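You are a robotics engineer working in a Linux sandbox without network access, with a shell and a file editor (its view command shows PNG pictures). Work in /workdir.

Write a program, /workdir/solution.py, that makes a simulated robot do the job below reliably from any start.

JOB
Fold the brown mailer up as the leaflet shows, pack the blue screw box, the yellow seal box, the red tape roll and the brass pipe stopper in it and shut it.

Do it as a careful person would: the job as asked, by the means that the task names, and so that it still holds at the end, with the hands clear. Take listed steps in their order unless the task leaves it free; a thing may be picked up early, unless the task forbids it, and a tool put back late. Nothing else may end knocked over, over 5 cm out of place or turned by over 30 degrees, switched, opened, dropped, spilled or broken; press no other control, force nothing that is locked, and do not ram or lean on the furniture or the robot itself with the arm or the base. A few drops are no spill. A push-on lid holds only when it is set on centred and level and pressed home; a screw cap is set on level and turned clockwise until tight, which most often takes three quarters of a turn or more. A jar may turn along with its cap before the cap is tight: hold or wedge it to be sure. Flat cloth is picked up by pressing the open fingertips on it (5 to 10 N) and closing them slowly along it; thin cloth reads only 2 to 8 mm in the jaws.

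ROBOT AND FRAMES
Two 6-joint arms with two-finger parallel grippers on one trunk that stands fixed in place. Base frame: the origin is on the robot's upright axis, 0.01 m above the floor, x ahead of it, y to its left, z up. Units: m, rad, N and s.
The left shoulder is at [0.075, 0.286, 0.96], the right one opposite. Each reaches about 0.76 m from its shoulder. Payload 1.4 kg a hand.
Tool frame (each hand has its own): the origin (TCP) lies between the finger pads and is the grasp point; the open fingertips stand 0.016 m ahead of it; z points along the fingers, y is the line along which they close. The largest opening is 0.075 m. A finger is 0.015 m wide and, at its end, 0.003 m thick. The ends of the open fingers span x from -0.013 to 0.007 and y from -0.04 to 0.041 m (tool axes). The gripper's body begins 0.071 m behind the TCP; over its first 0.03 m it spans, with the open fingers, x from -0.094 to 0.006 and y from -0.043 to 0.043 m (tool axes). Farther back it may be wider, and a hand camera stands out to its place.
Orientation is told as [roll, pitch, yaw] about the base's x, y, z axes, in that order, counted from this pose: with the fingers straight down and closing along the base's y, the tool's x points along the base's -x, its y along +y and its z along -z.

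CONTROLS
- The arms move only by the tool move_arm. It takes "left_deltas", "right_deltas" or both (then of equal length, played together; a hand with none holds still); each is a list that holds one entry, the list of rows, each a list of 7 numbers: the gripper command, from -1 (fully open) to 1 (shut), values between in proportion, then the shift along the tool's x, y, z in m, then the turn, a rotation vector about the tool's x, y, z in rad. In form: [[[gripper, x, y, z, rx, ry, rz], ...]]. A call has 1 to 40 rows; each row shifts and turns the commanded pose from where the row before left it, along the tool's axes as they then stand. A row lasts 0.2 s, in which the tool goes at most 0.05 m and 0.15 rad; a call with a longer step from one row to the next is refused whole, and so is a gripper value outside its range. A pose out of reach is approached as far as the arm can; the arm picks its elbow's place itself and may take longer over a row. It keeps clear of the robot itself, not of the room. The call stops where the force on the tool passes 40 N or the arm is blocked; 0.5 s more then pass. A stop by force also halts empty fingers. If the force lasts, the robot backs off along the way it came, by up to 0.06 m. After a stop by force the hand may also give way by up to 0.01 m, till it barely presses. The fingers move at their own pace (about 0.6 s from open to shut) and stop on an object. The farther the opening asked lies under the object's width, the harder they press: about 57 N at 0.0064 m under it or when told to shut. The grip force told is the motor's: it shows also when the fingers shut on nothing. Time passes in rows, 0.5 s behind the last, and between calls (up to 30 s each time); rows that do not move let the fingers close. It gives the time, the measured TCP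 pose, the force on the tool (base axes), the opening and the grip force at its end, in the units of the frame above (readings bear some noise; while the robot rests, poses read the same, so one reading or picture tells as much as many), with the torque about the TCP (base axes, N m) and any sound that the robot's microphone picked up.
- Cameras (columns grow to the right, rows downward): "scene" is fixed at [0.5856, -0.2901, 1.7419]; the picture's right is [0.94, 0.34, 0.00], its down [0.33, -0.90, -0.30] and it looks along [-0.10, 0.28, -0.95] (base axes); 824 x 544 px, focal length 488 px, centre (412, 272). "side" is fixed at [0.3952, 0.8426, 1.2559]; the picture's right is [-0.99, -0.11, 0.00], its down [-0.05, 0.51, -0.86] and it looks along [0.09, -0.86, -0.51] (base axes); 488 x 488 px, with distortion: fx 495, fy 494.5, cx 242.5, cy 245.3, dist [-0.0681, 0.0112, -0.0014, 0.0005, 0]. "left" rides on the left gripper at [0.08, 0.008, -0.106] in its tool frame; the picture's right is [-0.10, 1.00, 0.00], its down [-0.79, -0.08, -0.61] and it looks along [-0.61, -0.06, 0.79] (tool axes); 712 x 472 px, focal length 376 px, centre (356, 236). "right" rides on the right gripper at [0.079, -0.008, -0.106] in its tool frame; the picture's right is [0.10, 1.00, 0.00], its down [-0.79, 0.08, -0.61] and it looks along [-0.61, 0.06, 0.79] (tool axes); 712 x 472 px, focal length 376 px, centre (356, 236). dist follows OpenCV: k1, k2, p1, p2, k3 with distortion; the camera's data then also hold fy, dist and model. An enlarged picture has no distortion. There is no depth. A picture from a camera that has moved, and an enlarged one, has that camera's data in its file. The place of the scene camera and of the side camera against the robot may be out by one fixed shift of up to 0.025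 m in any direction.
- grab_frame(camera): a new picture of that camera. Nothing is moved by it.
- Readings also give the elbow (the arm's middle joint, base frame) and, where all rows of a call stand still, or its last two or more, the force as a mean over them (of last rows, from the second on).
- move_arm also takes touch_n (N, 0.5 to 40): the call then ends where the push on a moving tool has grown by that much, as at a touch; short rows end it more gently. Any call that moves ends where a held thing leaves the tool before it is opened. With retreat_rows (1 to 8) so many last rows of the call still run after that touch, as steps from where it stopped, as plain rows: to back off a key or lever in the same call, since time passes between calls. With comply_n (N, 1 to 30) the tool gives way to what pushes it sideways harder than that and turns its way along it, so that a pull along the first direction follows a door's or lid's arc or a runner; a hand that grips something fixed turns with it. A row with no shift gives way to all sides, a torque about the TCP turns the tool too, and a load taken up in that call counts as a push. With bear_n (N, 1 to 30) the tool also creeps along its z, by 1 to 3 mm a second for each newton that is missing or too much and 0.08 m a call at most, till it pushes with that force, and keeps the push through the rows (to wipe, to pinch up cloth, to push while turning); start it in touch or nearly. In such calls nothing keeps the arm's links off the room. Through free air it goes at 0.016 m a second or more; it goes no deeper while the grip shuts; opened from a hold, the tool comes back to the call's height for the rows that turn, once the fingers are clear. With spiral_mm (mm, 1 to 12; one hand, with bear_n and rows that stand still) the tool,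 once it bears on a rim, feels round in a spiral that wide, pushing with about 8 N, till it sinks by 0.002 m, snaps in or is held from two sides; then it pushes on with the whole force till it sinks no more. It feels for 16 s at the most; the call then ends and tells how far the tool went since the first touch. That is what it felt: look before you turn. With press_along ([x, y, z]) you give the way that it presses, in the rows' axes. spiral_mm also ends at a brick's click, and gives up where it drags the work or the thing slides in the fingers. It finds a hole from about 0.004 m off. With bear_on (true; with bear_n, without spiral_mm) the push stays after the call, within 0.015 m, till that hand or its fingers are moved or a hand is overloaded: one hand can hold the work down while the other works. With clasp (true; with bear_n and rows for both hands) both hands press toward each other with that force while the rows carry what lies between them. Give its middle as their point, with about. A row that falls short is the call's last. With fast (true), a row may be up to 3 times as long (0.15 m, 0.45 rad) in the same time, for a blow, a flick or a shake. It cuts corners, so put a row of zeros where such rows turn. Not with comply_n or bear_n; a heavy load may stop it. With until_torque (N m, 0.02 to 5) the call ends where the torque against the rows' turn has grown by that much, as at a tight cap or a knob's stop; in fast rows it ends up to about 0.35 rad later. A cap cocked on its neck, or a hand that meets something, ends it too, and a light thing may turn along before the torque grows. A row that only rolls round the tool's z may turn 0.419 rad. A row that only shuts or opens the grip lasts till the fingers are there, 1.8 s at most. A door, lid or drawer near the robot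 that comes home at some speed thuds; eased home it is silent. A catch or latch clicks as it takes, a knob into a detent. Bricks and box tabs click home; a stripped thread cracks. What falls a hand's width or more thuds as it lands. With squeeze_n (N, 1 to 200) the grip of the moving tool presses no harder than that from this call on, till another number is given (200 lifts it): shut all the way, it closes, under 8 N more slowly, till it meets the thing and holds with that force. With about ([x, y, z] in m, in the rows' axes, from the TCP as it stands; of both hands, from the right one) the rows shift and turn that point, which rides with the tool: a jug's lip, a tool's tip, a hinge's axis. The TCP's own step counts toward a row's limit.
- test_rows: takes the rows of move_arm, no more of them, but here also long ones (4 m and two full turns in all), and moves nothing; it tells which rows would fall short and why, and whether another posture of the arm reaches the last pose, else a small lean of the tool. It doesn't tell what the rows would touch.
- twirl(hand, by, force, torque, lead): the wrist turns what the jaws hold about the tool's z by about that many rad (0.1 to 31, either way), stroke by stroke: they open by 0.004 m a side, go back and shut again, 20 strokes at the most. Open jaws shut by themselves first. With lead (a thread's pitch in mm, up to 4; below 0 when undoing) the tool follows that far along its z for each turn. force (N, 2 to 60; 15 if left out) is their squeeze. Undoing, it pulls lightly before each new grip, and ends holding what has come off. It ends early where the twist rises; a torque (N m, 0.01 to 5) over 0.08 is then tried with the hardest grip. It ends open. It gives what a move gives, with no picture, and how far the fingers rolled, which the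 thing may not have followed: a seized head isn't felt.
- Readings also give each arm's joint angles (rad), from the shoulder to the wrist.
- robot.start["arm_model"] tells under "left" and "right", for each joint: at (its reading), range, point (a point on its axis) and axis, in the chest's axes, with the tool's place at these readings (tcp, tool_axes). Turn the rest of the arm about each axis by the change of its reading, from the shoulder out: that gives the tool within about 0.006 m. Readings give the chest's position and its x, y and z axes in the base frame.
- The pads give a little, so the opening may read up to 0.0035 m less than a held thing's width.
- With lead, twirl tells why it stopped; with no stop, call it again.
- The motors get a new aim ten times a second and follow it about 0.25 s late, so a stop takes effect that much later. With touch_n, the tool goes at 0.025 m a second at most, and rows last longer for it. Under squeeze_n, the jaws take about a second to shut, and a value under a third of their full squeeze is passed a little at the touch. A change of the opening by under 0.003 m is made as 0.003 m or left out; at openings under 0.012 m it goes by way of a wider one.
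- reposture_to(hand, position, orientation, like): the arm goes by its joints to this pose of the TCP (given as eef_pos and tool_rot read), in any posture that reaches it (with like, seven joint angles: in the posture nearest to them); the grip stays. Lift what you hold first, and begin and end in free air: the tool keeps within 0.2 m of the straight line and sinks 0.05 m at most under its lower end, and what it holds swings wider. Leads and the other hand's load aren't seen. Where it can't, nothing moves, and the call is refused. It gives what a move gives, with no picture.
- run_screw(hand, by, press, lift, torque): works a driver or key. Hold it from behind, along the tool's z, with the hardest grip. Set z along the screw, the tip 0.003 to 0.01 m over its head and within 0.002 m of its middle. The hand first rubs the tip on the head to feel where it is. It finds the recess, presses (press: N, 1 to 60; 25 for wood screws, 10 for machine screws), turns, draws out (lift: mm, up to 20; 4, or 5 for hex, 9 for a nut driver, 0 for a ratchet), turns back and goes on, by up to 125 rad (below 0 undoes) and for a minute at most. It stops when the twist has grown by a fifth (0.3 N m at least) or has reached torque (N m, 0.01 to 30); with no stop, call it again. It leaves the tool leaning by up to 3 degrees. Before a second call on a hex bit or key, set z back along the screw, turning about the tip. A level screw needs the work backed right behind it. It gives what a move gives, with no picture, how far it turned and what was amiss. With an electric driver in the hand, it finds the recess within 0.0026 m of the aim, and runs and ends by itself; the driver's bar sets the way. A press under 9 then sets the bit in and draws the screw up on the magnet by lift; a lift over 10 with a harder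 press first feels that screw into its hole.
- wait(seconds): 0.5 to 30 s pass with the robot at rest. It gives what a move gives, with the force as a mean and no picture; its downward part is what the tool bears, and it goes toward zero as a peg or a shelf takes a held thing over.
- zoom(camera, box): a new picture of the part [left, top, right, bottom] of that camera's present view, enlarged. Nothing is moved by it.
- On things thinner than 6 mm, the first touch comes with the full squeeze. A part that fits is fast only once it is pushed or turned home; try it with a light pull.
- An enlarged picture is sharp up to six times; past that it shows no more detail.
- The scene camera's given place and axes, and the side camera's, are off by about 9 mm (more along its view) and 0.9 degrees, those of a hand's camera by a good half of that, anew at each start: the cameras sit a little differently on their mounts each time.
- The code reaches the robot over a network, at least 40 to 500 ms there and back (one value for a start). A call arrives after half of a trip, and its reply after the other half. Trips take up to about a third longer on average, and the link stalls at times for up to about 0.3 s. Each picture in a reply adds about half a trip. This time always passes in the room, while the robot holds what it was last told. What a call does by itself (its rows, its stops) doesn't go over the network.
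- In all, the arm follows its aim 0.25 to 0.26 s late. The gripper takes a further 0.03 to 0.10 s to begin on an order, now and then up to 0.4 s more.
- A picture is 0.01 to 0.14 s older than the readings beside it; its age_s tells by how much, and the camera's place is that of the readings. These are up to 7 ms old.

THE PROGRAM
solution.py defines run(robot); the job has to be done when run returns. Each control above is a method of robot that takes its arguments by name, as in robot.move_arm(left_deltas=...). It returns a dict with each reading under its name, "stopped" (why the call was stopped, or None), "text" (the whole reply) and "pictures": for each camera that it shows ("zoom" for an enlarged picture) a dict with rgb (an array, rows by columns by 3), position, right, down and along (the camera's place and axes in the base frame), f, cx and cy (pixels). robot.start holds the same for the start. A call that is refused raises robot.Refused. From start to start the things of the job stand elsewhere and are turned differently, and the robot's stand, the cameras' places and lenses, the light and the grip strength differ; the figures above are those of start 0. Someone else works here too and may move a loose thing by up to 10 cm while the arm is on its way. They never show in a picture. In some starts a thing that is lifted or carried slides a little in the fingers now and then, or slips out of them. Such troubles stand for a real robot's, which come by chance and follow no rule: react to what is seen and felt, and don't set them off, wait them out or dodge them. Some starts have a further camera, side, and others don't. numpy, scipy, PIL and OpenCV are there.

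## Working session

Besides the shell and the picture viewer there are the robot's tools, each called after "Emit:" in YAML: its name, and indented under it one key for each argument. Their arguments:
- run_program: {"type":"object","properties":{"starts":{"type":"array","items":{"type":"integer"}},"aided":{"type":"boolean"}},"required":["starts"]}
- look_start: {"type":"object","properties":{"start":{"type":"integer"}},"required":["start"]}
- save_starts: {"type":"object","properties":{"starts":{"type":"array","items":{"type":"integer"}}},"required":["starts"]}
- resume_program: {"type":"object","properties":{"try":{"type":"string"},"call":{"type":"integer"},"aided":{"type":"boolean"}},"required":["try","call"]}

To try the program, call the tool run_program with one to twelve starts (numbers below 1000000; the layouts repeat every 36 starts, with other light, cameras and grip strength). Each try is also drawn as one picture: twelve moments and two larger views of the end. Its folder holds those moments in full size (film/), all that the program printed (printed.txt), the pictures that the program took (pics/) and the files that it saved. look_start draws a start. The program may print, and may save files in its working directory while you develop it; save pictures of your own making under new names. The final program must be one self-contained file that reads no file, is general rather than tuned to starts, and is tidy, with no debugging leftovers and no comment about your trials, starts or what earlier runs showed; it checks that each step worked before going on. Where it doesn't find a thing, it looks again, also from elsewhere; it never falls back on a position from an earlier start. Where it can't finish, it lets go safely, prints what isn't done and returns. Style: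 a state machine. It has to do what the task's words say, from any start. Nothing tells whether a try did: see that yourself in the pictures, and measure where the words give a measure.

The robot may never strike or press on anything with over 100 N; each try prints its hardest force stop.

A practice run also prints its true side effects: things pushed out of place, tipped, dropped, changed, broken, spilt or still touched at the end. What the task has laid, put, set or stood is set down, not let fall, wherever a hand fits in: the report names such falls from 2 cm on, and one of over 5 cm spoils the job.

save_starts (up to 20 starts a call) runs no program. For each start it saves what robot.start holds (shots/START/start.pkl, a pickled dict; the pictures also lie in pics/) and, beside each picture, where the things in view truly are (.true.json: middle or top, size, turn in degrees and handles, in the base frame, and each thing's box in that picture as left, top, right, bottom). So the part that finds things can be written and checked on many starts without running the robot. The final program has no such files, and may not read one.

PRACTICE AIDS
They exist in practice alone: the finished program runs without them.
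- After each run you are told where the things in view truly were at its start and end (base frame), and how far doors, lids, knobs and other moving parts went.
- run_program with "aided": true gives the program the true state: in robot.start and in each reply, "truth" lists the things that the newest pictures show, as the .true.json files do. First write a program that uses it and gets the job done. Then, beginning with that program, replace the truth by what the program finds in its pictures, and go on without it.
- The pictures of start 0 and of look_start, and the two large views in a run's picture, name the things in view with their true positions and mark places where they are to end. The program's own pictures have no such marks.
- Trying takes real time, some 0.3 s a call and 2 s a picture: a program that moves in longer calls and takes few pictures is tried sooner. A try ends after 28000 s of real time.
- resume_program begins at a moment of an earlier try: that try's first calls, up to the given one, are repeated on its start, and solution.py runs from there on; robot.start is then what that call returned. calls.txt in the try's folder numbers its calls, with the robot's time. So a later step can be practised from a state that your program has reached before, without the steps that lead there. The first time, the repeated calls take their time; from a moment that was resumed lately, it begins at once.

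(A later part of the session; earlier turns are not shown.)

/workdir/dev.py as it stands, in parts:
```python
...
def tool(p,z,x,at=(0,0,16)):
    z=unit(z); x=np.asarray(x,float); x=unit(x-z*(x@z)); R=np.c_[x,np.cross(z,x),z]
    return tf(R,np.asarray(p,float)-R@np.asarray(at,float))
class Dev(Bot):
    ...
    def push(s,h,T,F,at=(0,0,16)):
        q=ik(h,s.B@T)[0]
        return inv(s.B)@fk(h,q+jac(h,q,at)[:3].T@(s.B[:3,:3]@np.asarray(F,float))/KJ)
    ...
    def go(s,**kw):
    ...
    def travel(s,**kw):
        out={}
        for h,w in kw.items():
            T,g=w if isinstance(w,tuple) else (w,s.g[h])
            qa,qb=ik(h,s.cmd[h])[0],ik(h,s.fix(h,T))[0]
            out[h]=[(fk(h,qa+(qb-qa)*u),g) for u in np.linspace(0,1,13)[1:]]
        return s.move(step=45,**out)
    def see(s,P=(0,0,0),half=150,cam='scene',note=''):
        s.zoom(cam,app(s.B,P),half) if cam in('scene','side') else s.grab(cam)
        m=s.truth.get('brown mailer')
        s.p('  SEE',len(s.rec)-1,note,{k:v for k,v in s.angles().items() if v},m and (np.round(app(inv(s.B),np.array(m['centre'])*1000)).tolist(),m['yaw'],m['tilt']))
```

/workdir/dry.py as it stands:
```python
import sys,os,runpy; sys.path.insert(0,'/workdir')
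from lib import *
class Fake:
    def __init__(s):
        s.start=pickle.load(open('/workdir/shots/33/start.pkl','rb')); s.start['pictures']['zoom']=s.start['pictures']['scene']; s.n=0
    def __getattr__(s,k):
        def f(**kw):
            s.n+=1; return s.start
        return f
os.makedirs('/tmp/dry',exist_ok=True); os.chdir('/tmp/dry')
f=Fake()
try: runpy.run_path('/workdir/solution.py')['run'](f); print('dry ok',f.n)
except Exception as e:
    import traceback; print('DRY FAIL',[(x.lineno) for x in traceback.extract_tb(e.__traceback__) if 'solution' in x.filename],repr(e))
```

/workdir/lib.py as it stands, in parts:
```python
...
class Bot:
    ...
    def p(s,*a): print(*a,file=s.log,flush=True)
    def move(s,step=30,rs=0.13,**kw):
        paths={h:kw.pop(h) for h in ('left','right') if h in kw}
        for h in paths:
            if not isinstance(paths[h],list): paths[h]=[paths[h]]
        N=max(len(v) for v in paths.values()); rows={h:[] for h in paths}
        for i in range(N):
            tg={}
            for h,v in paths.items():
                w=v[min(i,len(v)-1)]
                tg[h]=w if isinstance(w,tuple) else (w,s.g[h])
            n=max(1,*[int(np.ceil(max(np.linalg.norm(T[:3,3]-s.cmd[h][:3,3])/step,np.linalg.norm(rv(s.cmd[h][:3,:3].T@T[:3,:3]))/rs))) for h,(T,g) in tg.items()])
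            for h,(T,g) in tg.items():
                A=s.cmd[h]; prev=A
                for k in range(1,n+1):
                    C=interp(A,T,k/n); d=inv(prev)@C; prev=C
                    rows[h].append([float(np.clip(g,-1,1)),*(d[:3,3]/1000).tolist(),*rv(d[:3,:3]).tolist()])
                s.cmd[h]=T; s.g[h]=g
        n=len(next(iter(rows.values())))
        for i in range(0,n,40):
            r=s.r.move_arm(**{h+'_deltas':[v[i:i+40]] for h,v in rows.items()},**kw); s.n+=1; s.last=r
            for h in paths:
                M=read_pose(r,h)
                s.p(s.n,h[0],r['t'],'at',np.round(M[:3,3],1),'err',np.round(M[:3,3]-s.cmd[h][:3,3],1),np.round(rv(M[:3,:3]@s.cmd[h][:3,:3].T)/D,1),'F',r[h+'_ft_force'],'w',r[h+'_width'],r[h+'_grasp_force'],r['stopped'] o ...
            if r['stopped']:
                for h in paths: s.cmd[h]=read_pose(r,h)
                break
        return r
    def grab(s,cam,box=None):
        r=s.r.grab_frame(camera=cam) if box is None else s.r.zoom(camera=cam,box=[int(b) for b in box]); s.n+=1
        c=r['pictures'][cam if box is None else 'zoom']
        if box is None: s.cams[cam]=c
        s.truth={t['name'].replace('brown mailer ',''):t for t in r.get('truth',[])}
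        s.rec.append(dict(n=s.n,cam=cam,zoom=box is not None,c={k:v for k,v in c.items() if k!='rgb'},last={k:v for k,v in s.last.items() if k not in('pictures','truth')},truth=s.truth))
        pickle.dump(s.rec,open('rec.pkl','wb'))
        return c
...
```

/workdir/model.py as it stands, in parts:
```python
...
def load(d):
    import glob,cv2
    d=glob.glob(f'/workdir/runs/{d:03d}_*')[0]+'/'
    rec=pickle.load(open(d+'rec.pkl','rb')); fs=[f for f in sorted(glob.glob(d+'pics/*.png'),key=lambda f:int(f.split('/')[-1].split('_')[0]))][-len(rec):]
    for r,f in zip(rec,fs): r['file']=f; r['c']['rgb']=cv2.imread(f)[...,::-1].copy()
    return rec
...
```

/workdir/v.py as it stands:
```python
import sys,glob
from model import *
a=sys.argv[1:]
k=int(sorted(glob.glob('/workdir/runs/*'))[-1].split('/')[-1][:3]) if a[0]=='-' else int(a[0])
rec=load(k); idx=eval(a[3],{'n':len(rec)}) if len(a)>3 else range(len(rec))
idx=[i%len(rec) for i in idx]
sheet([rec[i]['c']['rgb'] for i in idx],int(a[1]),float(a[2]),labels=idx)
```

Emit:
resume_program:
  try: "006_start33"
  call: 1
  aided: true

```text
start 33: the program ran to its end; ended at 30 s after 17 calls; force stops 0; side effects: order box is still touched; picture: runs/014_start33/film.png
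truly, at the start (base frame, m): brown mailer middle [0.355, 0.037, 0.753], turned -67.0 degrees; blue screw box middle [0.567, -0.235, 0.764], turned 122.0 degrees; brown mailer inside top [0.359, 0.039, 0.755], turned -67.0 degrees; yellow seal box middle [0.546, -0.317, 0.764], turned 122.0 degrees; red tape roll middle [0.655, -0.261, 0.764], turned 118.0 degrees; brass pipe stopper middle [0.627, -0.192, 0.766], turned 118.0 degrees; brown mailer front wall middle [0.274, 0.002, 0.753], turned to 0.0 degrees (shut 90.0, open 0.0); brown mailer left front ear middle [0.23, 0.109, 0.753], turned to -0.0 degrees (shut 90.0, open 0.0); brown mailer left outer wall middle [0.306, 0.153, 0.753], turned to -0.0 degrees (shut 90.0, open 0.0); brown mailer left wall top middle [0.292, 0.186, 0.753], turned to 0.0 degrees (shut 90.0, open 0.0); brown mailer right front ear middle [0.32, -0.103, 0.753], turned to -0.0 degrees (shut 90.0, open 0.0); brown mailer back wall middle [0.438, 0.072, 0.753], turned to -0.0 degrees (shut 90.0, open 0.0); brown mailer left inner wall middle [0.279, 0.219, 0.753], turned to 0.0 degrees (shut 90.0, open 0.0); brown mailer left back ear middle [0.391, 0.177, 0.753], turned to 0.0 degrees (shut 90.0, open 0.0); brown mailer right outer wall middle [0.405, -0.079, 0.753], turned to -0.0 degrees (shut 90.0, open 0.0); brown mailer right inner wall middle [0.432, -0.145, 0.753], turned to 0.0 degrees (shut 90.0, open 0.0)
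truly, at the end (base frame, m): brown mailer middle [0.363, 0.039, 0.753], turned -68.0 degrees; blue screw box middle [0.567, -0.235, 0.764], turned 122.0 degrees; brown mailer inside top [0.367, 0.04, 0.755], turned -68.0 degrees; yellow seal box middle [0.546, -0.317, 0.764], turned 122.0 degrees; red tape roll middle [0.655, -0.261, 0.764], turned 118.0 degrees; brass pipe stopper middle [0.627, -0.192, 0.766], turned 118.0 degrees; brown mailer front wall middle [0.281, 0.005, 0.754], turned to 0.6 degrees (shut 90.0, open 0.0); brown mailer right front ear middle [0.325, -0.101, 0.754], turned to 0.0 degrees (shut 90.0, open 0.0); brown mailer back wall middle [0.445, 0.073, 0.753], turned to -0.0 degrees (shut 90.0, open 0.0); brown mailer right outer wall middle [0.411, -0.078, 0.753], turned to 0.0 degrees (shut 90.0, open 0.0); brown mailer right back ear middle [0.488, -0.034, 0.753], turned to 0.0 degrees (shut 90.0, open 0.0); brown mailer right wall top middle [0.424, -0.111, 0.753], turned to 0.0 degrees (shut 90.0, open 0.0); brown mailer right inner wall middle [0.438, -0.144, 0.753], turned to -0.0 degrees (shut 90.0, open 0.0); brown mailer lid middle [0.526, 0.106, 0.753], turned to 0.0 degrees (shut 90.0, open 0.0); brown mailer right lid wing middle [0.567, 0.008, 0.753], turned to 0.0 degrees (shut 90.0, open 0.0); brown mailer left front ear middle [0.238, 0.112, 0.754], turned to 0.0 degrees (shut 90.0, open 0.0)
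truly, parts that move: brown mailer front wall turns from 90 (shut) to 0 (open) degrees: 0 at the start, 0 to 3.2 on the way, 0.6 at the end; brown mailer left front ear turns from 90 (shut) to 0 (open) degrees: -0 at the start, -0 to -0 on the way, 0 at the end; brown mailer left outer wall turns from 90 (shut) to 0 (open) degrees: -0 at the start, -0 to -0 on the way, -0 at the end; brown mailer left wall top turns from 90 (shut) to 0 (open) degrees: 0 at the start, 0 to 0 on the way, 0 at the end; brown mailer right front ear turns from 90 (shut) to 0 (open) degrees: -0 at the start, -0 to -0 on the way, 0 at the end; brown mailer back wall turns from 90 (shut) to 0 (open) degrees: -0 at the start, -0 to 0.3 on the way, -0 at the end; brown mailer left inner wall turns from 90 (shut) to 0 (open) degrees: 0 at the start, 0 to 0 on the way, 0 at the end; brown mailer left back ear turns from 90 (shut) to 0 (open) degrees: 0 at the start, 0 to 0 on the way, 0 at the end
```

```bash
cd /workdir && cat > lg <<'E'
#!/bin/sh
cat $(ls -d /workdir/runs/* | tail -1)/log.txt | sed -E 's/ +/ /g; s/ at \[[^]]*\]//; s/ w 0.0 [0-9.]+//; s/(err \[[^]]*\]) \[[^]]*\]/\1/' | cut -c1-${1:-200} | awk '/^[0-9]/{printf "\n"}{printf "%s",$0}'; echo
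E
./lg | tail -n +6; python3 v.py - 4 0.5 "[0,4,6,-2]"
```

```text
5 r 21.9 err [2.9 0.1 3.8] F [-0.6, 3.0, 12.1]  tip [ 53.8 -127.7 -1.7]
6 r 22.9 err [-0.4 -0.2 1.1] F [-2.9, 0.9, 2.9]  tip [ 55. -126.8 -1. ]
7 r 24.7 err [-6.3 -7.7 -0.2] F [-2.0, -2.0, 0.6]  tip [ 54.1 -114.1 -0.4]
9 r 25.9 err [-5.8 -7.4 -2.4] F [-2.3, -0.9, -1.2]  tip [ 54. -113.1 4.7] SEE 1 6 {'fw': 3} ([1.0, 8.0, 1.0], -68.0, 0)
11 r 27.1 err [-0.6 -1.6 -1.1] F [-0.2, 0.1, 0.1]  tip [ 50.7 -105. 12.5] SEE 2 12 {'fw': 1} ([1.0, 8.0, 0.0], -68.0, 0)
13 r 28.3 err [-0.2 -0.2 -5.5] F [-0.5, 0.0, -0.7]  tip [ 49.5 -102.7 14.6] SEE 3 18 {'fw': 1} ([1.0, 8.0, 0.0], -68.0, 0)
15 r 29.3 err [-11.7 -4.6 -31.1] F [0.5, 0.6, -0.2]  tip [ 49.4 -102.6 14.6] SEE 5 45 {'fw': 1} ([1.0, 8.0, 0.0], -68.0, 0)
```

View /workdir/pics/m.png

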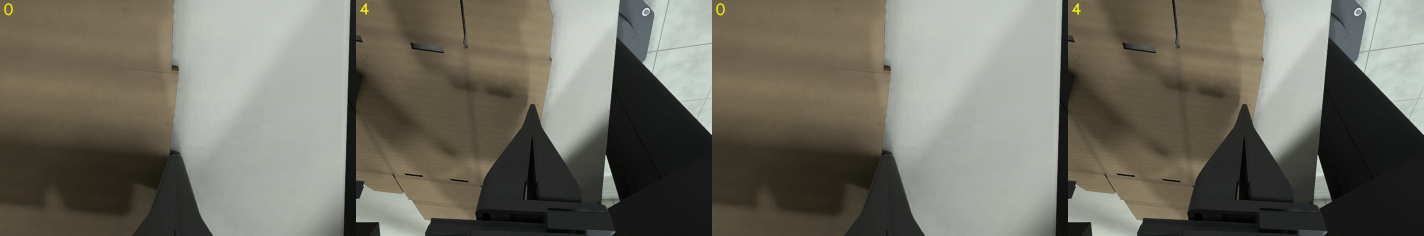

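```bash
cd /workdir; ./lg | head -5; python3 - <<'E'
import pickle
rec=pickle.load(open('/workdir/runs/014_start33/rec.pkl','rb'))
for r in rec[:3]: print([r['last'][k] for k in ('left_eef_pos','left_ft_force','right_ft_force')])
print(rec[-1]['last']['text'])
E
```

```text
1 l 9.8 err [1.5 0.6 3.1] F [1.4, -0.2, 0.1] 
2 l 11.3 err [ 1.4 -0.3 5.6] F [-2.8, 1.8, 6.5]  tip [60.1 36.2 4.1]
3 r 19.1 err [ 2.5 -0.2 0.8] F [-0.2, 0.2, -0.8] 
4 r 20.5 err [0.8 0.2 1.1] F [0.7, -1.2, 0.3]  tip [ 55.1 -127.3 11. ]
[[0.4098, -0.0039, 0.7748], [0.3, 1.5, 2.8], [-2.0, -2.0, 0.6]]
[[0.41, -0.004, 0.7749], [0.7, 0.7, 4.7], [-2.3, -0.9, -1.2]]
[[0.4103, -0.0039, 0.7746], [-0.7, 1.6, 6.9], [-0.2, 0.1, 0.1]]
t: 29.3
left_eef_pos: [0.4104, -0.0039, 0.7747]
left_tool_rot: [-0.004, -0.574, -1.166]
left_ft_force: [-1.6, 2.2, 5.1]
left_wrist_torque: [0.04, 0.02, 0.01]
left_width: 0.0
left_grasp_force: 35.2
left_joint angles: [0.658, 0.684, 0.0, 1.824, 0.12, 1.3, -0.438]
left_elbow: [0.2079, 0.1861, 1.165]
right_eef_pos: [0.2762, -0.0432, 0.7855]
right_tool_rot: [-0.082, -0.037, 1.983]
right_ft_force: [0.5, 0.6, -0.2]
right_wrist_torque: [0.0, 0.01, 0.01]
right_width: 0.0
right_grasp_force: 35.1
right_joint angles: [0.988, 0.496, 0.0, 2.032, 0.525, 1.585, -0.995]
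right_elbow: [0.14, -0.178, 1.192]
right hand out of reach, approached as far as the arm can: row 1 (row 1: the arm would meet the other arm; short by 0.003 m and 0.0 rad)
right joints allow a turn about the tool's z of: [0.0, -1.047]
chest position: [0.0, -0.0, 0.9601]
chest axes: [[1.0, 0.0, 0.0001], [0.0, 1.0, 0.0], [-0.0001, 0.0, 1.0]]
```

```bash
cd /workdir
python3 - <<'E'
s=open('lib.py').read()
s=s.replace("            if r['stopped']:\n","            for l in r['text'].split('\\n'):\n                if 'reach' in l: s.p('  !!',l[:160])\n            if r['stopped']:\n")
open('lib.py','w').write(s)
E
cat > solution.py <<'E'
import sys; sys.path.insert(0,'/workdir')
from dev import *
def run(robot):
    b=Dev(robot,33); h='left'
    # tilt a>0 lifts the front finger; pose given by the mid point of the tips
    def G(a,half,y0=-50,z=1.5):
        return tool([-50,y0-half*np.cos(a*D),z+half*np.sin(a*D)],[0,-np.sin(a*D),-np.cos(a*D)],[-1,0,0])
    b.travel(left=(G(-2.6,37.5,z=60),-1)); b.go(left=G(-2.6,37.5,z=8)); b.grab(h,[170,60,540,305])
    b.go(left=b.push(h,G(-2.6,37.5),[0,0,-6]),step=4); b.grab(h,[170,60,540,305])
    T=b.push(h,G(-2.6,37.5),[0,0,-6])
    b.go(left=[(T,1-2*69/75)]*2); b.grab(h,[170,60,540,305]);  b.see((0,-60,0),120)
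    b.go(left=[(T,1)]*4,squeeze_n=4); b.grab(h,[170,60,540,305]);  b.see((0,-60,0),120)
    for a in (2,6,10,15,20,30,40):
        w=b.last['left_width']*1000
        b.go(left=b.push(h,G(a,w/2,-87.5+w/2),[0,0,-6],(0,w/2,16)),step=4,rs=0.04); b.grab(h,[170,60,540,305]); b.see((0,-60,0),120,note=str(a))
    b.go(left=[(b.push(h,G(a,w/2,-87.5+w/2),[0,0,-2],(0,w/2,16)),-1)]*3); b.go(left=G(a,37.5,z=60)); b.see((0,-60,0),120,note='off')
E
python3 dry.py
```

```text
dry ok 35
```

Emit:
resume_program:
  try: "006_start33"
  call: 1
  aided: true

```text
start 33: the program ran to its end; ended at 35 s after 35 calls; force stops 0; side effects: none; picture: runs/015_start33/film.png
truly, at the start (base frame, m): brown mailer middle [0.355, 0.037, 0.753], turned -67.0 degrees; blue screw box middle [0.567, -0.235, 0.764], turned 122.0 degrees; brown mailer inside top [0.359, 0.039, 0.755], turned -67.0 degrees; yellow seal box middle [0.546, -0.317, 0.764], turned 122.0 degrees; red tape roll middle [0.655, -0.261, 0.764], turned 118.0 degrees; brass pipe stopper middle [0.627, -0.192, 0.766], turned 118.0 degrees; brown mailer front wall middle [0.274, 0.002, 0.753], turned to 0.0 degrees (shut 90.0, open 0.0); brown mailer left front ear middle [0.23, 0.109, 0.753], turned to -0.0 degrees (shut 90.0, open 0.0); brown mailer left outer wall middle [0.306, 0.153, 0.753], turned to -0.0 degrees (shut 90.0, open 0.0); brown mailer left wall top middle [0.292, 0.186, 0.753], turned to 0.0 degrees (shut 90.0, open 0.0); brown mailer right front ear middle [0.32, -0.103, 0.753], turned to -0.0 degrees (shut 90.0, open 0.0); brown mailer back wall middle [0.438, 0.072, 0.753], turned to -0.0 degrees (shut 90.0, open 0.0); brown mailer left inner wall middle [0.279, 0.219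, 0.753], turned to 0.0 degrees (shut 90.0, open 0.0); brown mailer left back ear middle [0.391, 0.177, 0.753], turned to 0.0 degrees (shut 90.0, open 0.0); brown mailer right outer wall middle [0.405, -0.079, 0.753], turned to -0.0 degrees (shut 90.0, open 0.0); brown mailer right inner wall middle [0.432, -0.145, 0.753], turned to 0.0 degrees (shut 90.0, open 0.0)
truly, at the end (base frame, m): brown mailer middle [0.348, 0.035, 0.753], turned -67.0 degrees; blue screw box middle [0.567, -0.235, 0.764], turned 122.0 degrees; brown mailer inside top [0.352, 0.036, 0.755], turned -67.0 degrees; yellow seal box middle [0.546, -0.317, 0.764], turned 122.0 degrees; red tape roll middle [0.655, -0.261, 0.764], turned 118.0 degrees; brass pipe stopper middle [0.627, -0.192, 0.766], turned 118.0 degrees; brown mailer front wall middle [0.267, -0.001, 0.753], turned to 0.0 degrees (shut 90.0, open 0.0); brown mailer left front ear middle [0.222, 0.105, 0.753], turned to 0.0 degrees (shut 90.0, open 0.0); brown mailer left outer wall middle [0.298, 0.15, 0.753], turned to 0.0 degrees (shut 90.0, open 0.0); brown mailer left wall top middle [0.284, 0.183, 0.753], turned to -0.0 degrees (shut 90.0, open 0.0); brown mailer back wall middle [0.43, 0.07, 0.753], turned to -0.0 degrees (shut 90.0, open 0.0); brown mailer left inner wall middle [0.27, 0.215, 0.753], turned to 0.0 degrees (shut 90.0, open 0.0); brown mailer left back ear middle [0.383, 0.175, 0.753], turned to 0.0 degrees (shut 90.0, open 0.0); brown mailer right front ear middle [0.314, -0.106, 0.753], turned to 0.0 degrees (shut 90.0, open 0.0); brown mailer right outer wall middle [0.398, -0.081, 0.753], turned to 0.0 degrees (shut 90.0, open 0.0); brown mailer right wall top middle [0.413, -0.114, 0.753], turned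 to 0.0 degrees (shut 90.0, open 0.0)
truly, parts that move: brown mailer front wall turns from 90 (shut) to 0 (open) degrees: 0 at the start, 0 to 4.4 on the way, 0 at the end; brown mailer left front ear turns from 90 (shut) to 0 (open) degrees: -0 at the start, -0 to -0 on the way, 0 at the end; brown mailer left outer wall turns from 90 (shut) to 0 (open) degrees: -0 at the start, -0 to -0 on the way, 0 at the end; brown mailer left wall top turns from 90 (shut) to 0 (open) degrees: 0 at the start, 0 to 0 on the way, -0 at the end; brown mailer right front ear turns from 90 (shut) to 0 (open) degrees: -0 at the start, -0 to -0 on the way, 0 at the end; brown mailer back wall turns from 90 (shut) to 0 (open) degrees: -0 at the start, -0 to -0 on the way, -0 at the end; brown mailer left inner wall turns from 90 (shut) to 0 (open) degrees: 0 at the start, 0 to 0 on the way, 0 at the end; brown mailer left back ear turns from 90 (shut) to 0 (open) degrees: 0 at the start, 0 to 0 on the way, 0 at the end
```

```bash
cd /workdir && ./lg; python3 v.py - 4 0.5 "[0,1,2,4,8,12,16,18]"
```

```text
1 l 9.8 err [ 2. -1. 2.2] F [1.0, -0.1, 0.2] w 0.0749 0.1 
2 l 11.0 err [ 1.8 -0.9 2. ] F [-0.9, 0.2, 0.8] w 0.0749 0.1  tip [-48.5 -86.3 8.2]
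4 l 12.4 err [ 2.1 -0. 4.9] F [0.0, 0.5, 7.5] w 0.0749 0.0  tip [-47.2 -86.7 0.5]
6 l 13.6 err [2.1 0.2 5. ] F [-0.2, -1.0, 9.5] w 0.0695 3.4  tip [-47.4 -86.7 0.6] SEE 3 {} ([0.0, 0.0, 0.0], -67.0, 0)
9 l 20.2 err [1.9 0.2 4.8] F [0.0, -2.4, 8.0] w 0.0695 3.4  tip [-47.4 -86.9 0.4] SEE 5 {} ([0.0, 0.0, 0.0], -67.0, 0)
12 l 21.7 err [3.6 0.4 4.3] F [-1.0, -0.3, 4.4] w 0.0695 3.2  tip [-47.2 -86.9 2.8] SEE 7 2 {'fw': 4} ([0.0, 0.0, 0.0], -67.0, 0)
15 l 23.7 err [4.7 1. 3.9] F [0.9, -0.8, 6.6] w 0.0566 0.0  tip [-47. -84.2 4.8] SEE 9 6 {} ([-0.0, -3.0, 0.0], -67.0, 0)
18 l 25.2 err [4.3 1.3 3.1] F [1.2, 2.3, 3.6] w 0.0353 0.1  tip [-46.8 -82.2 5. ] SEE 11 10 {} ([-0.0, -6.0, 0.0], -67.0, 0)
21 l 26.6 err [2.9 0.7 2.8] F [1.0, 0.7, 5.2] w 0.0122 0.1  tip [-45.8 -81. 3.5] SEE 13 15 {} ([-0.0, -8.0, 0.0], -66.0, 0)
24 l 28.0 err [1.2 1. 4.9] F [0.9, -0.1, 6.1] w 0.0008 0.1  tip [-46. -80.1 1.9] SEE 15 20 {} ([-1.0, -9.0, 0.0], -66.0, 0)
27 l 29.7 err [-2.1 0.6 9.1] F [1.4, 1.0, 9.9] w 0.0004 0.0  tip [-45.7 -80.3 1.2] SEE 17 30 {} ([-1.0, -9.0, 0.0], -66.0, 0)
30 l 31.6 err [-4. 0.6 12.8] F [2.4, 1.9, 10.2] w 0.0004 0.0  tip [-45.9 -80.1 1. ] SEE 19 40 {} ([-1.0, -9.0, 0.0], -66.0, 0)
33 l 33.7 err [-15.5 -9.8 27.9] F [2.3, -2.2, 19.1] w 0.0733 0.0  tip [ -44.5 -103.5 26. ]
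34 l 34.9 err [ 1.9 -1.2 0.3] F [0.0, -0.7, -1.7] w 0.0749 0.2  tip [-48. -77.6 84.4] SEE 20 off {} ([-1.0, -8.0, 0.0], -67.0, 0)
```

View /workdir/pics/m.png

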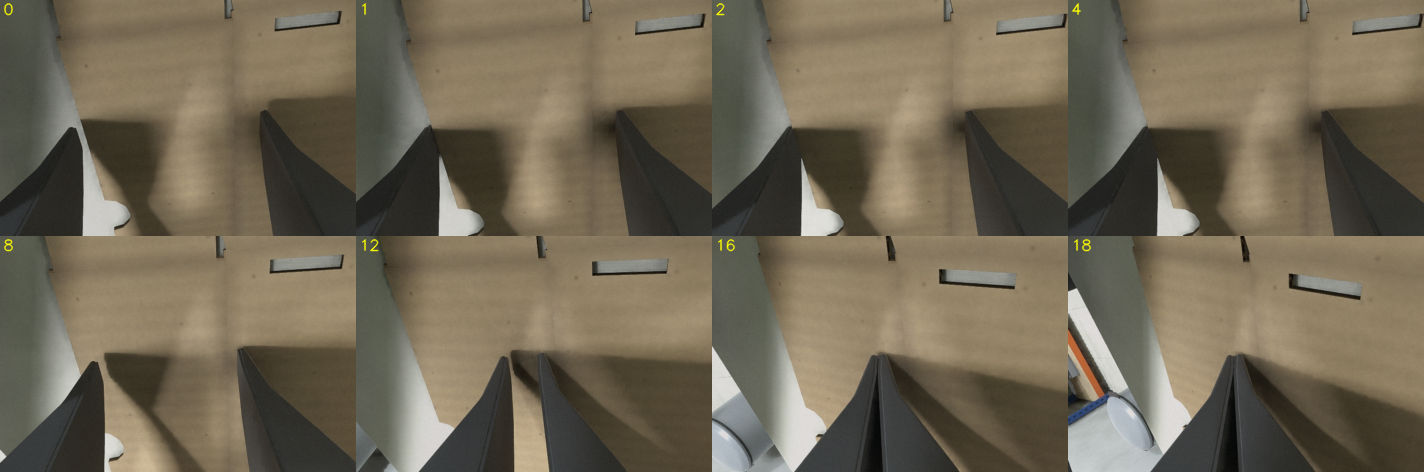

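```bash
cd /workdir && ls
```

```text
__pycache__
cal33.pkl
calfit.py
dev.py
dry.py
lg
lib.py
model.py
mont.py
pics
pnp.py
pnp5.pkl
rect.py
runs
shots
solution.py
start0
tab.py
tab2.py
tips.py
v.py
```

```bash
cd /workdir && cat lib.py && cat dev.py
```

```text
import numpy as np, time, pickle, json
from scipy.spatial.transform import Rotation as Ro
R0=np.diag([-1.,1,-1])
D=np.pi/180
def rot(axis,a):
    axis=np.asarray(axis,float); return Ro.from_rotvec(axis/np.linalg.norm(axis)*a).as_matrix()
def rx(a): return rot([1,0,0],a)
def ry(a): return rot([0,1,0],a)
def rz(a): return rot([0,0,1],a)
def unit(v):
    v=np.asarray(v,float); return v/np.linalg.norm(v)
def tf(R=None,p=(0,0,0)):
    T=np.eye(4)
    if R is not None: T[:3,:3]=R
    T[:3,3]=p; return T
def inv(T):
    return tf(T[:3,:3].T,-T[:3,:3].T@T[:3,3])
def app(T,p): return np.asarray(p,float)@T[:3,:3].T+T[:3,3]
def rv(R): return Ro.from_matrix(R).as_rotvec()
def rm(v): return Ro.from_rotvec(v).as_matrix()
def read_pose(r,h): return tf(Ro.from_euler('xyz',r[h+'_tool_rot']).as_matrix()@R0,np.array(r[h+'_eef_pos'])*1000)
def cam_pose(c):
    R=np.c_[c['right'],c['down'],c['along']]; u,_,v=np.linalg.svd(R)
    return tf(u@v,np.array(c['position'])*1000)
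def project(c,P,T=None):
    Q=app(inv(cam_pose(c) if T is None else T),P)
    x=Q[...,0]/Q[...,2]; y=Q[...,1]/Q[...,2]
    if c.get('dist') is not None:
        k1,k2,p1,p2,k3=c['dist']; r2=x*x+y*y; s=1+k1*r2+k2*r2**2+k3*r2**3
        x,y=x*s+2*p1*x*y+p2*(r2+2*x*x),y*s+p1*(r2+2*y*y)+2*p2*x*y
    return np.stack([c['cx']+c['f']*x,c['cy']+c.get('fy',c['f'])*y],-1),Q[...,2]
class Kin:
    def __init__(s,m,chest=(0,0,960)):
        k=[0,1,3,4,5,6]
        s.at=np.array(m['at'])[k]; s.rng=np.array(m['range'])[k]
        s.pt=np.array(m['point'])[k]*1000+chest; s.ax=np.array([unit(a) for a in np.array(m['axis'])[k]])
        u,_,v=np.linalg.svd(np.array(m['tool_axes']).T)
        s.T0=tf(u@v,np.array(m['tcp'])*1000+chest)
    def links(s,q):
        T=np.eye(4); out=[]
        for a,p,d in zip(s.ax,s.pt,np.asarray(q)-s.at):
            R=rot(a,d); T=T@tf(R,p-R@p); out.append(T)
        return out
    def fk(s,q): return s.links(q)[-1]@s.T0
def joints(r,h): return np.array(r[h+'_joint angles'])[[0,1,3,4,5,6]]
QLO=np.array([-2.58,-1.535,0.035,-1.535,0.035,-2.059]);QHI=np.array([3.01,2.059,3.054,1.535,3.106,2.059])
def ik(h,T):
    sg=1 if h=='left' else -1
    x,z=T[:3,0],T[:3,2]
    W=T[:3,3]-44*x-166.3*z-[60,300*sg,960]
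    a=np.arctan2(W[1],W[0]); er=np.array([np.cos(a),np.sin(a),0]); n=np.array([-er[1],er[0],0])
    s=np.clip(z@n,-1,1); d=unit(z-s*n); up=np.cross(d,n)
    roll=np.arctan2(np.cross(-up,x)@z,-up@x)
    phi=np.arctan2(-d[2],d@er)
    J=W-74*d; r,zz=J@er-20,J[2]; L=np.hypot(r,zz); f=np.hypot(245,60)
    c=(L*L-264**2-f*f)/(2*264*f); e=np.arccos(np.clip(c,-1,1))
    q2=np.arctan2(r,zz)-np.arctan2(f*np.sin(e),264+f*np.cos(e)); q3=e+np.arctan2(60,245)
    q=np.array([-sg*a,q2,q3,phi-q2-q3+np.pi/2,np.pi/2+sg*np.arcsin(s),-sg*roll])
    return q,min(np.min(q-QLO),np.min(QHI-q),(516-L)/100)
def interp(A,B,u):
    return tf(A[:3,:3]@rm(rv(A[:3,:3].T@B[:3,:3])*u),A[:3,3]*(1-u)+B[:3,3]*u)
class Bot:
    def __init__(s,robot):
        s.r=robot; s.last=robot.start; s.log=open('log.txt','w'); s.n=0
        s.cmd={h:read_pose(s.last,h) for h in ('left','right')}
        s.g={h:1-2*s.last[h+'_width']/0.075 for h in ('left','right')}
        s.cams=dict(robot.start.get('pictures',{})); s.rec=[]
    def p(s,*a): print(*a,file=s.log,flush=True)
    def move(s,step=30,rs=0.13,**kw):
        paths={h:kw.pop(h) for h in ('left','right') if h in kw}
        for h in paths:
            if not isinstance(paths[h],list): paths[h]=[paths[h]]
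        N=max(len(v) for v in paths.values()); rows={h:[] for h in paths}
        for i in range(N):
            tg={}
            for h,v in paths.items():
                w=v[min(i,len(v)-1)]
                tg[h]=w if isinstance(w,tuple) else (w,s.g[h])
            n=max(1,*[int(np.ceil(max(np.linalg.norm(T[:3,3]-s.cmd[h][:3,3])/step,np.linalg.norm(rv(s.cmd[h][:3,:3].T@T[:3,:3]))/rs))) for h,(T,g) in tg.items()])
            for h,(T,g) in tg.items():
                A=s.cmd[h]; prev=A
                for k in range(1,n+1):
                    C=interp(A,T,k/n); d=inv(prev)@C; prev=C
                    rows[h].append([float(np.clip(g,-1,1)),*(d[:3,3]/1000).tolist(),*rv(d[:3,:3]).tolist()])
                s.cmd[h]=T; s.g[h]=g
        n=len(next(iter(rows.values())))
        for i in range(0,n,40):
            r=s.r.move_arm(**{h+'_deltas':[v[i:i+40]] for h,v in rows.items()},**kw); s.n+=1; s.last=r
            for h in paths:
                M=read_pose(r,h)
                s.p(s.n,h[0],r['t'],'at',np.round(M[:3,3],1),'err',np.round(M[:3,3]-s.cmd[h][:3,3],1),np.round(rv(M[:3,:3]@s.cmd[h][:3,:3].T)/D,1),'F',r[h+'_ft_force'],'w',r[h+'_width'],r[h+'_grasp_force'],r['stopped'] or '',*[f'{k}:{v}' for k,v in r.items() if not k.startswith(('left','right','chest','truth','pictures','text','stopped')) and k!='t'])
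            for l in r['text'].split('\n'):
                if 'reach' in l: s.p('  !!',l[:160])
            if r['stopped']:
                for h in paths: s.cmd[h]=read_pose(r,h)
                break
        return r
    def grab(s,cam,box=None):
        r=s.r.grab_frame(camera=cam) if box is None else s.r.zoom(camera=cam,box=[int(b) for b in box]); s.n+=1
        c=r['pictures'][cam if box is None else 'zoom']
        if box is None: s.cams[cam]=c
        s.truth={t['name'].replace('brown mailer ',''):t for t in r.get('truth',[])}
        s.rec.append(dict(n=s.n,cam=cam,zoom=box is not None,c={k:v for k,v in c.items() if k!='rgb'},last={k:v for k,v in s.last.items() if k not in('pictures','truth')},truth=s.truth))
        pickle.dump(s.rec,open('rec.pkl','wb'))
        return c
    def zoom(s,cam,P,half):
        if cam not in s.cams: s.grab(cam)
        c=s.cams[cam]; uv,z=project(c,P); H,W=c['rgb'].shape[:2]; k=min(half*c['f']/z,H/2); a=W/H
        uv=np.clip(uv,[k*a,k],[W-k*a,H-k])
        return s.grab(cam,[uv[0]-k*a,uv[1]-k,uv[0]+k*a,uv[1]+k])
    def angles(s):
        return {''.join(w[0] for w in k.split()):round(t['now']) for k,t in sorted(s.truth.items()) if 'now' in t}
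def truth_frame(things):
    T={t['name'].replace('brown mailer ',''):t for t in things}
    loc={'front wall':(0,-56.5),'back wall':(0,56.5),'left outer wall':(-93.2,0),'right outer wall':(93.2,0)}
    loc2={'front wall':(0,-88.7),'back wall':(0,89.2),'left outer wall':(-126,0),'right outer wall':(126,0),'left front ear':(-115,-87.6),'right front ear':(115,-87.6),'left back ear':(-115,87.6),'right back ear':(115,87.6),'left wall top':(-162,0),'right wall top':(162,0)}
    A=[(0,0)];B=[T['brown mailer']['centre']]
    for k in loc:
        if k in T: A.append(loc[k]);B.append(T[k]['pivot'])
    if all(abs(t.get('now',0))<1 for t in things):
        for k in loc2:
            if k in T: A.append(loc2[k]);B.append(T[k]['centre'])
    A=np.array(A);B=np.array(B)*1000; a=A-A.mean(0); b=B[:,:2]-B[:,:2].mean(0)
    y=np.arctan2((a[:,0]*b[:,1]-a[:,1]*b[:,0]).sum(),(a*b).sum())
    return tf(rz(y),B.mean(0)-rz(y)@[*A.mean(0),0])
def chain(h,q):
    sg=1 if h=='left' else -1
    A=tf(rz(-sg*q[0]),[60,300*sg,960]); B=A@tf(ry(q[1]),[20,0,0]); C=B@tf(ry(q[2]-np.pi/2),[0,0,264]); Dd=C@tf(ry(q[3]),[245,0,60])
    E=Dd@tf(rz(sg*(q[4]-np.pi/2)),[74,0,0]); F=E@tf(ry(np.pi/2)@rz(-sg*q[5]))
    return [A,B,C,Dd,E,F,F@tf(None,[44,0,166.3])]
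def fk(h,q): return chain(h,q)[-1]
def jac(h,q,at=(0,0,0)):
    L=chain(h,q); sg=1 if h=='left' else -1; p=app(L[-1],at)
    ax=[-sg*L[0][:3,2],L[1][:3,1],L[2][:3,1],L[3][:3,1],sg*L[4][:3,2],-sg*L[5][:3,2]]
    return np.array([np.r_[np.cross(a,p-l[:3,3])/1000,a] for a,l in zip(ax,L)]).T
from lib import *
import os,pnp,tips
from scipy.optimize import least_squares
def grav(h,q):
    L=chain(h,q); sg=1 if h=='left' else -1
    ms=[(1,1.47,[0,0,130]),(2,0.98,[120,0,55]),(3,0.47,[60,0,50]),(4,0.40,[35,0,0]),(5,0.75,[5,0,75])]
    ax=[-sg*L[0][:3,2],L[1][:3,1],L[2][:3,1],L[3][:3,1],sg*L[4][:3,2],-sg*L[5][:3,2]]
    return np.array([sum(np.cross(app(L[k],c)-L[j][:3,3],[0,0,-9.81*m])@ax[j]/1000 for k,m,c in ms if k>=j) for j in range(6)])
KJ=np.array([220,220,180,11,12,10.])
PARK={'left':tf(rz(1.2)@R0,[150,580,1000]),'right':tf(rz(-1.2)@R0,[150,-580,1000])}
def tool(p,z,x,at=(0,0,16)):
    z=unit(z); x=np.asarray(x,float); x=unit(x-z*(x@z)); R=np.c_[x,np.cross(z,x),z]
    return tf(R,np.asarray(p,float)-R@np.asarray(at,float))
class Dev(Bot):
    def __init__(s,robot,start):
        super().__init__(robot); s.f=f'/workdir/cal{start}.pkl'
        d=pickle.load(open(f'/workdir/shots/{start}/start.pkl','rb')); s.cams=dict(d['pictures'])
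        s.B=truth_frame(json.load(open(f'/workdir/shots/{start}/pics/000_scene.true.json'))['things'])
        if os.path.exists(s.f): s.cal=pickle.load(open(s.f,'rb'))
    def calibrate(s):
        s.cal={}; B=s.B; np.save('B.npy',B); s.move(**PARK)
        for h in ('left','right'):
            sh=np.array([60,300 if h=='left' else -300]); a=np.arctan2(*(B[:2,3]-sh)[::-1]); d=[];tm=[]
            for (x,y,z,yaw,ty,tx) in [(-40,0,110,0,-10,0),(0,0,60,60,-10,0),(0,0,60,-60,-10,0),(0,0,70,0,-35,0),(-30,0,70,0,-10,35),(-30,0,70,0,-10,-35),(-100,60,60,0,0,0),(-100,-60,60,0,0,0)]:
                T=tf(rz(a)@ry(ty*D)@rx(tx*D)@rz(yaw*D)@R0,B[:3,3]+rz(a)@[x,y,z])
                if ik(h,T)[1]<0.05: continue
                s.move(**{h:T}); c=s.grab(h); C=cam_pose(c); Tt,n,e=pnp.fit(c,B,C); m=tips.tip_mid(h,c)
                if m is not None: tm.append(m)
                q=ik(h,C@inv(tips.MOUNT[h]))[0]
                if e<0.35: d.append((q,grav(h,q),Tt))
            tm=np.median(tm,0)
            def res(x):
                X=tf(rm(x[12:15]*D),[6,0,15.5])@tf(None,-tm)@tips.MOUNT[h]; out=[]
                for q,g,T in d:
                    F=fk(h,q+(x[:6]+x[6:12]*g)*D); Ft=T@inv(X)
                    out.append(np.r_[(Ft[:3,3]-F[:3,3]),rv(Ft[:3,:3]@F[:3,:3].T)/D/0.3])
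                return np.r_[np.ravel(out),x[:6]/3,x[6:12]/0.3,x[12:15]/0.4]
            r=least_squares(res,np.zeros(15)); s.cal[h]=r.x; s.p(h,len(d),tm,r.x,r.fun[:-15].reshape(-1,6).std(0))
            s.move(**{h:[tf(None,[0,0,120])@T,PARK[h]]})
        pickle.dump(s.cal,open(s.f,'wb'))
    def fix(s,h,T):
        q,m=ik(h,s.B@T); x=s.cal[h]; C=fk(h,q-(x[:6]+x[6:12]*grav(h,q))*D); m=min(ik(h,C)[1],m+0.1)
        if m<0.02: raise RuntimeError(f'reach {h} {np.round(q/D)} {m} {T[:3,3]}')
        return C
    def push(s,h,T,F,at=(0,0,16)):
        q=ik(h,s.B@T)[0]
        return inv(s.B)@fk(h,q+jac(h,q,at)[:3].T@(s.B[:3,:3]@np.asarray(F,float))/KJ)
    def tip(s,h,at=(0,0,16)): return app(s.true(h),at)
    def true(s,h):
        q=ik(h,read_pose(s.last,h))[0]; x=s.cal[h]
        return inv(s.B)@fk(h,q+(x[:6]+x[6:12]*grav(h,q))*D)
    def go(s,**kw):
        hs=[h for h in ('left','right') if h in kw]
        for h in hs:
            v=kw[h] if isinstance(kw[h],list) else [kw[h]]
            kw[h]=[(s.fix(h,w[0]),w[1]) if isinstance(w,tuple) else s.fix(h,w) for w in v]
        r=s.move(**kw)
        if s.last['t']>0 and any(np.linalg.norm(read_pose(r,h)[:3,3]-s.cmd[h][:3,3])>45 for h in hs): raise SystemExit('off track')
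        s.p('     tip',*[np.round(app(s.true(h),[0,0,16]),1) for h in hs])
        return r
    def travel(s,**kw):
        out={}
        for h,w in kw.items():
            T,g=w if isinstance(w,tuple) else (w,s.g[h])
            qa,qb=ik(h,s.cmd[h])[0],ik(h,s.fix(h,T))[0]
            out[h]=[(fk(h,qa+(qb-qa)*u),g) for u in np.linspace(0,1,13)[1:]]
        return s.move(step=45,**out)
    def see(s,P=(0,0,0),half=150,cam='scene',note=''):
        s.zoom(cam,app(s.B,P),half) if cam in('scene','side') else s.grab(cam)
        m=s.truth.get('brown mailer')
        s.p('  SEE',len(s.rec)-1,note,{k:v for k,v in s.angles().items() if v},m and (np.round(app(inv(s.B),np.array(m['centre'])*1000)).tolist(),m['yaw'],m['tilt']))
```

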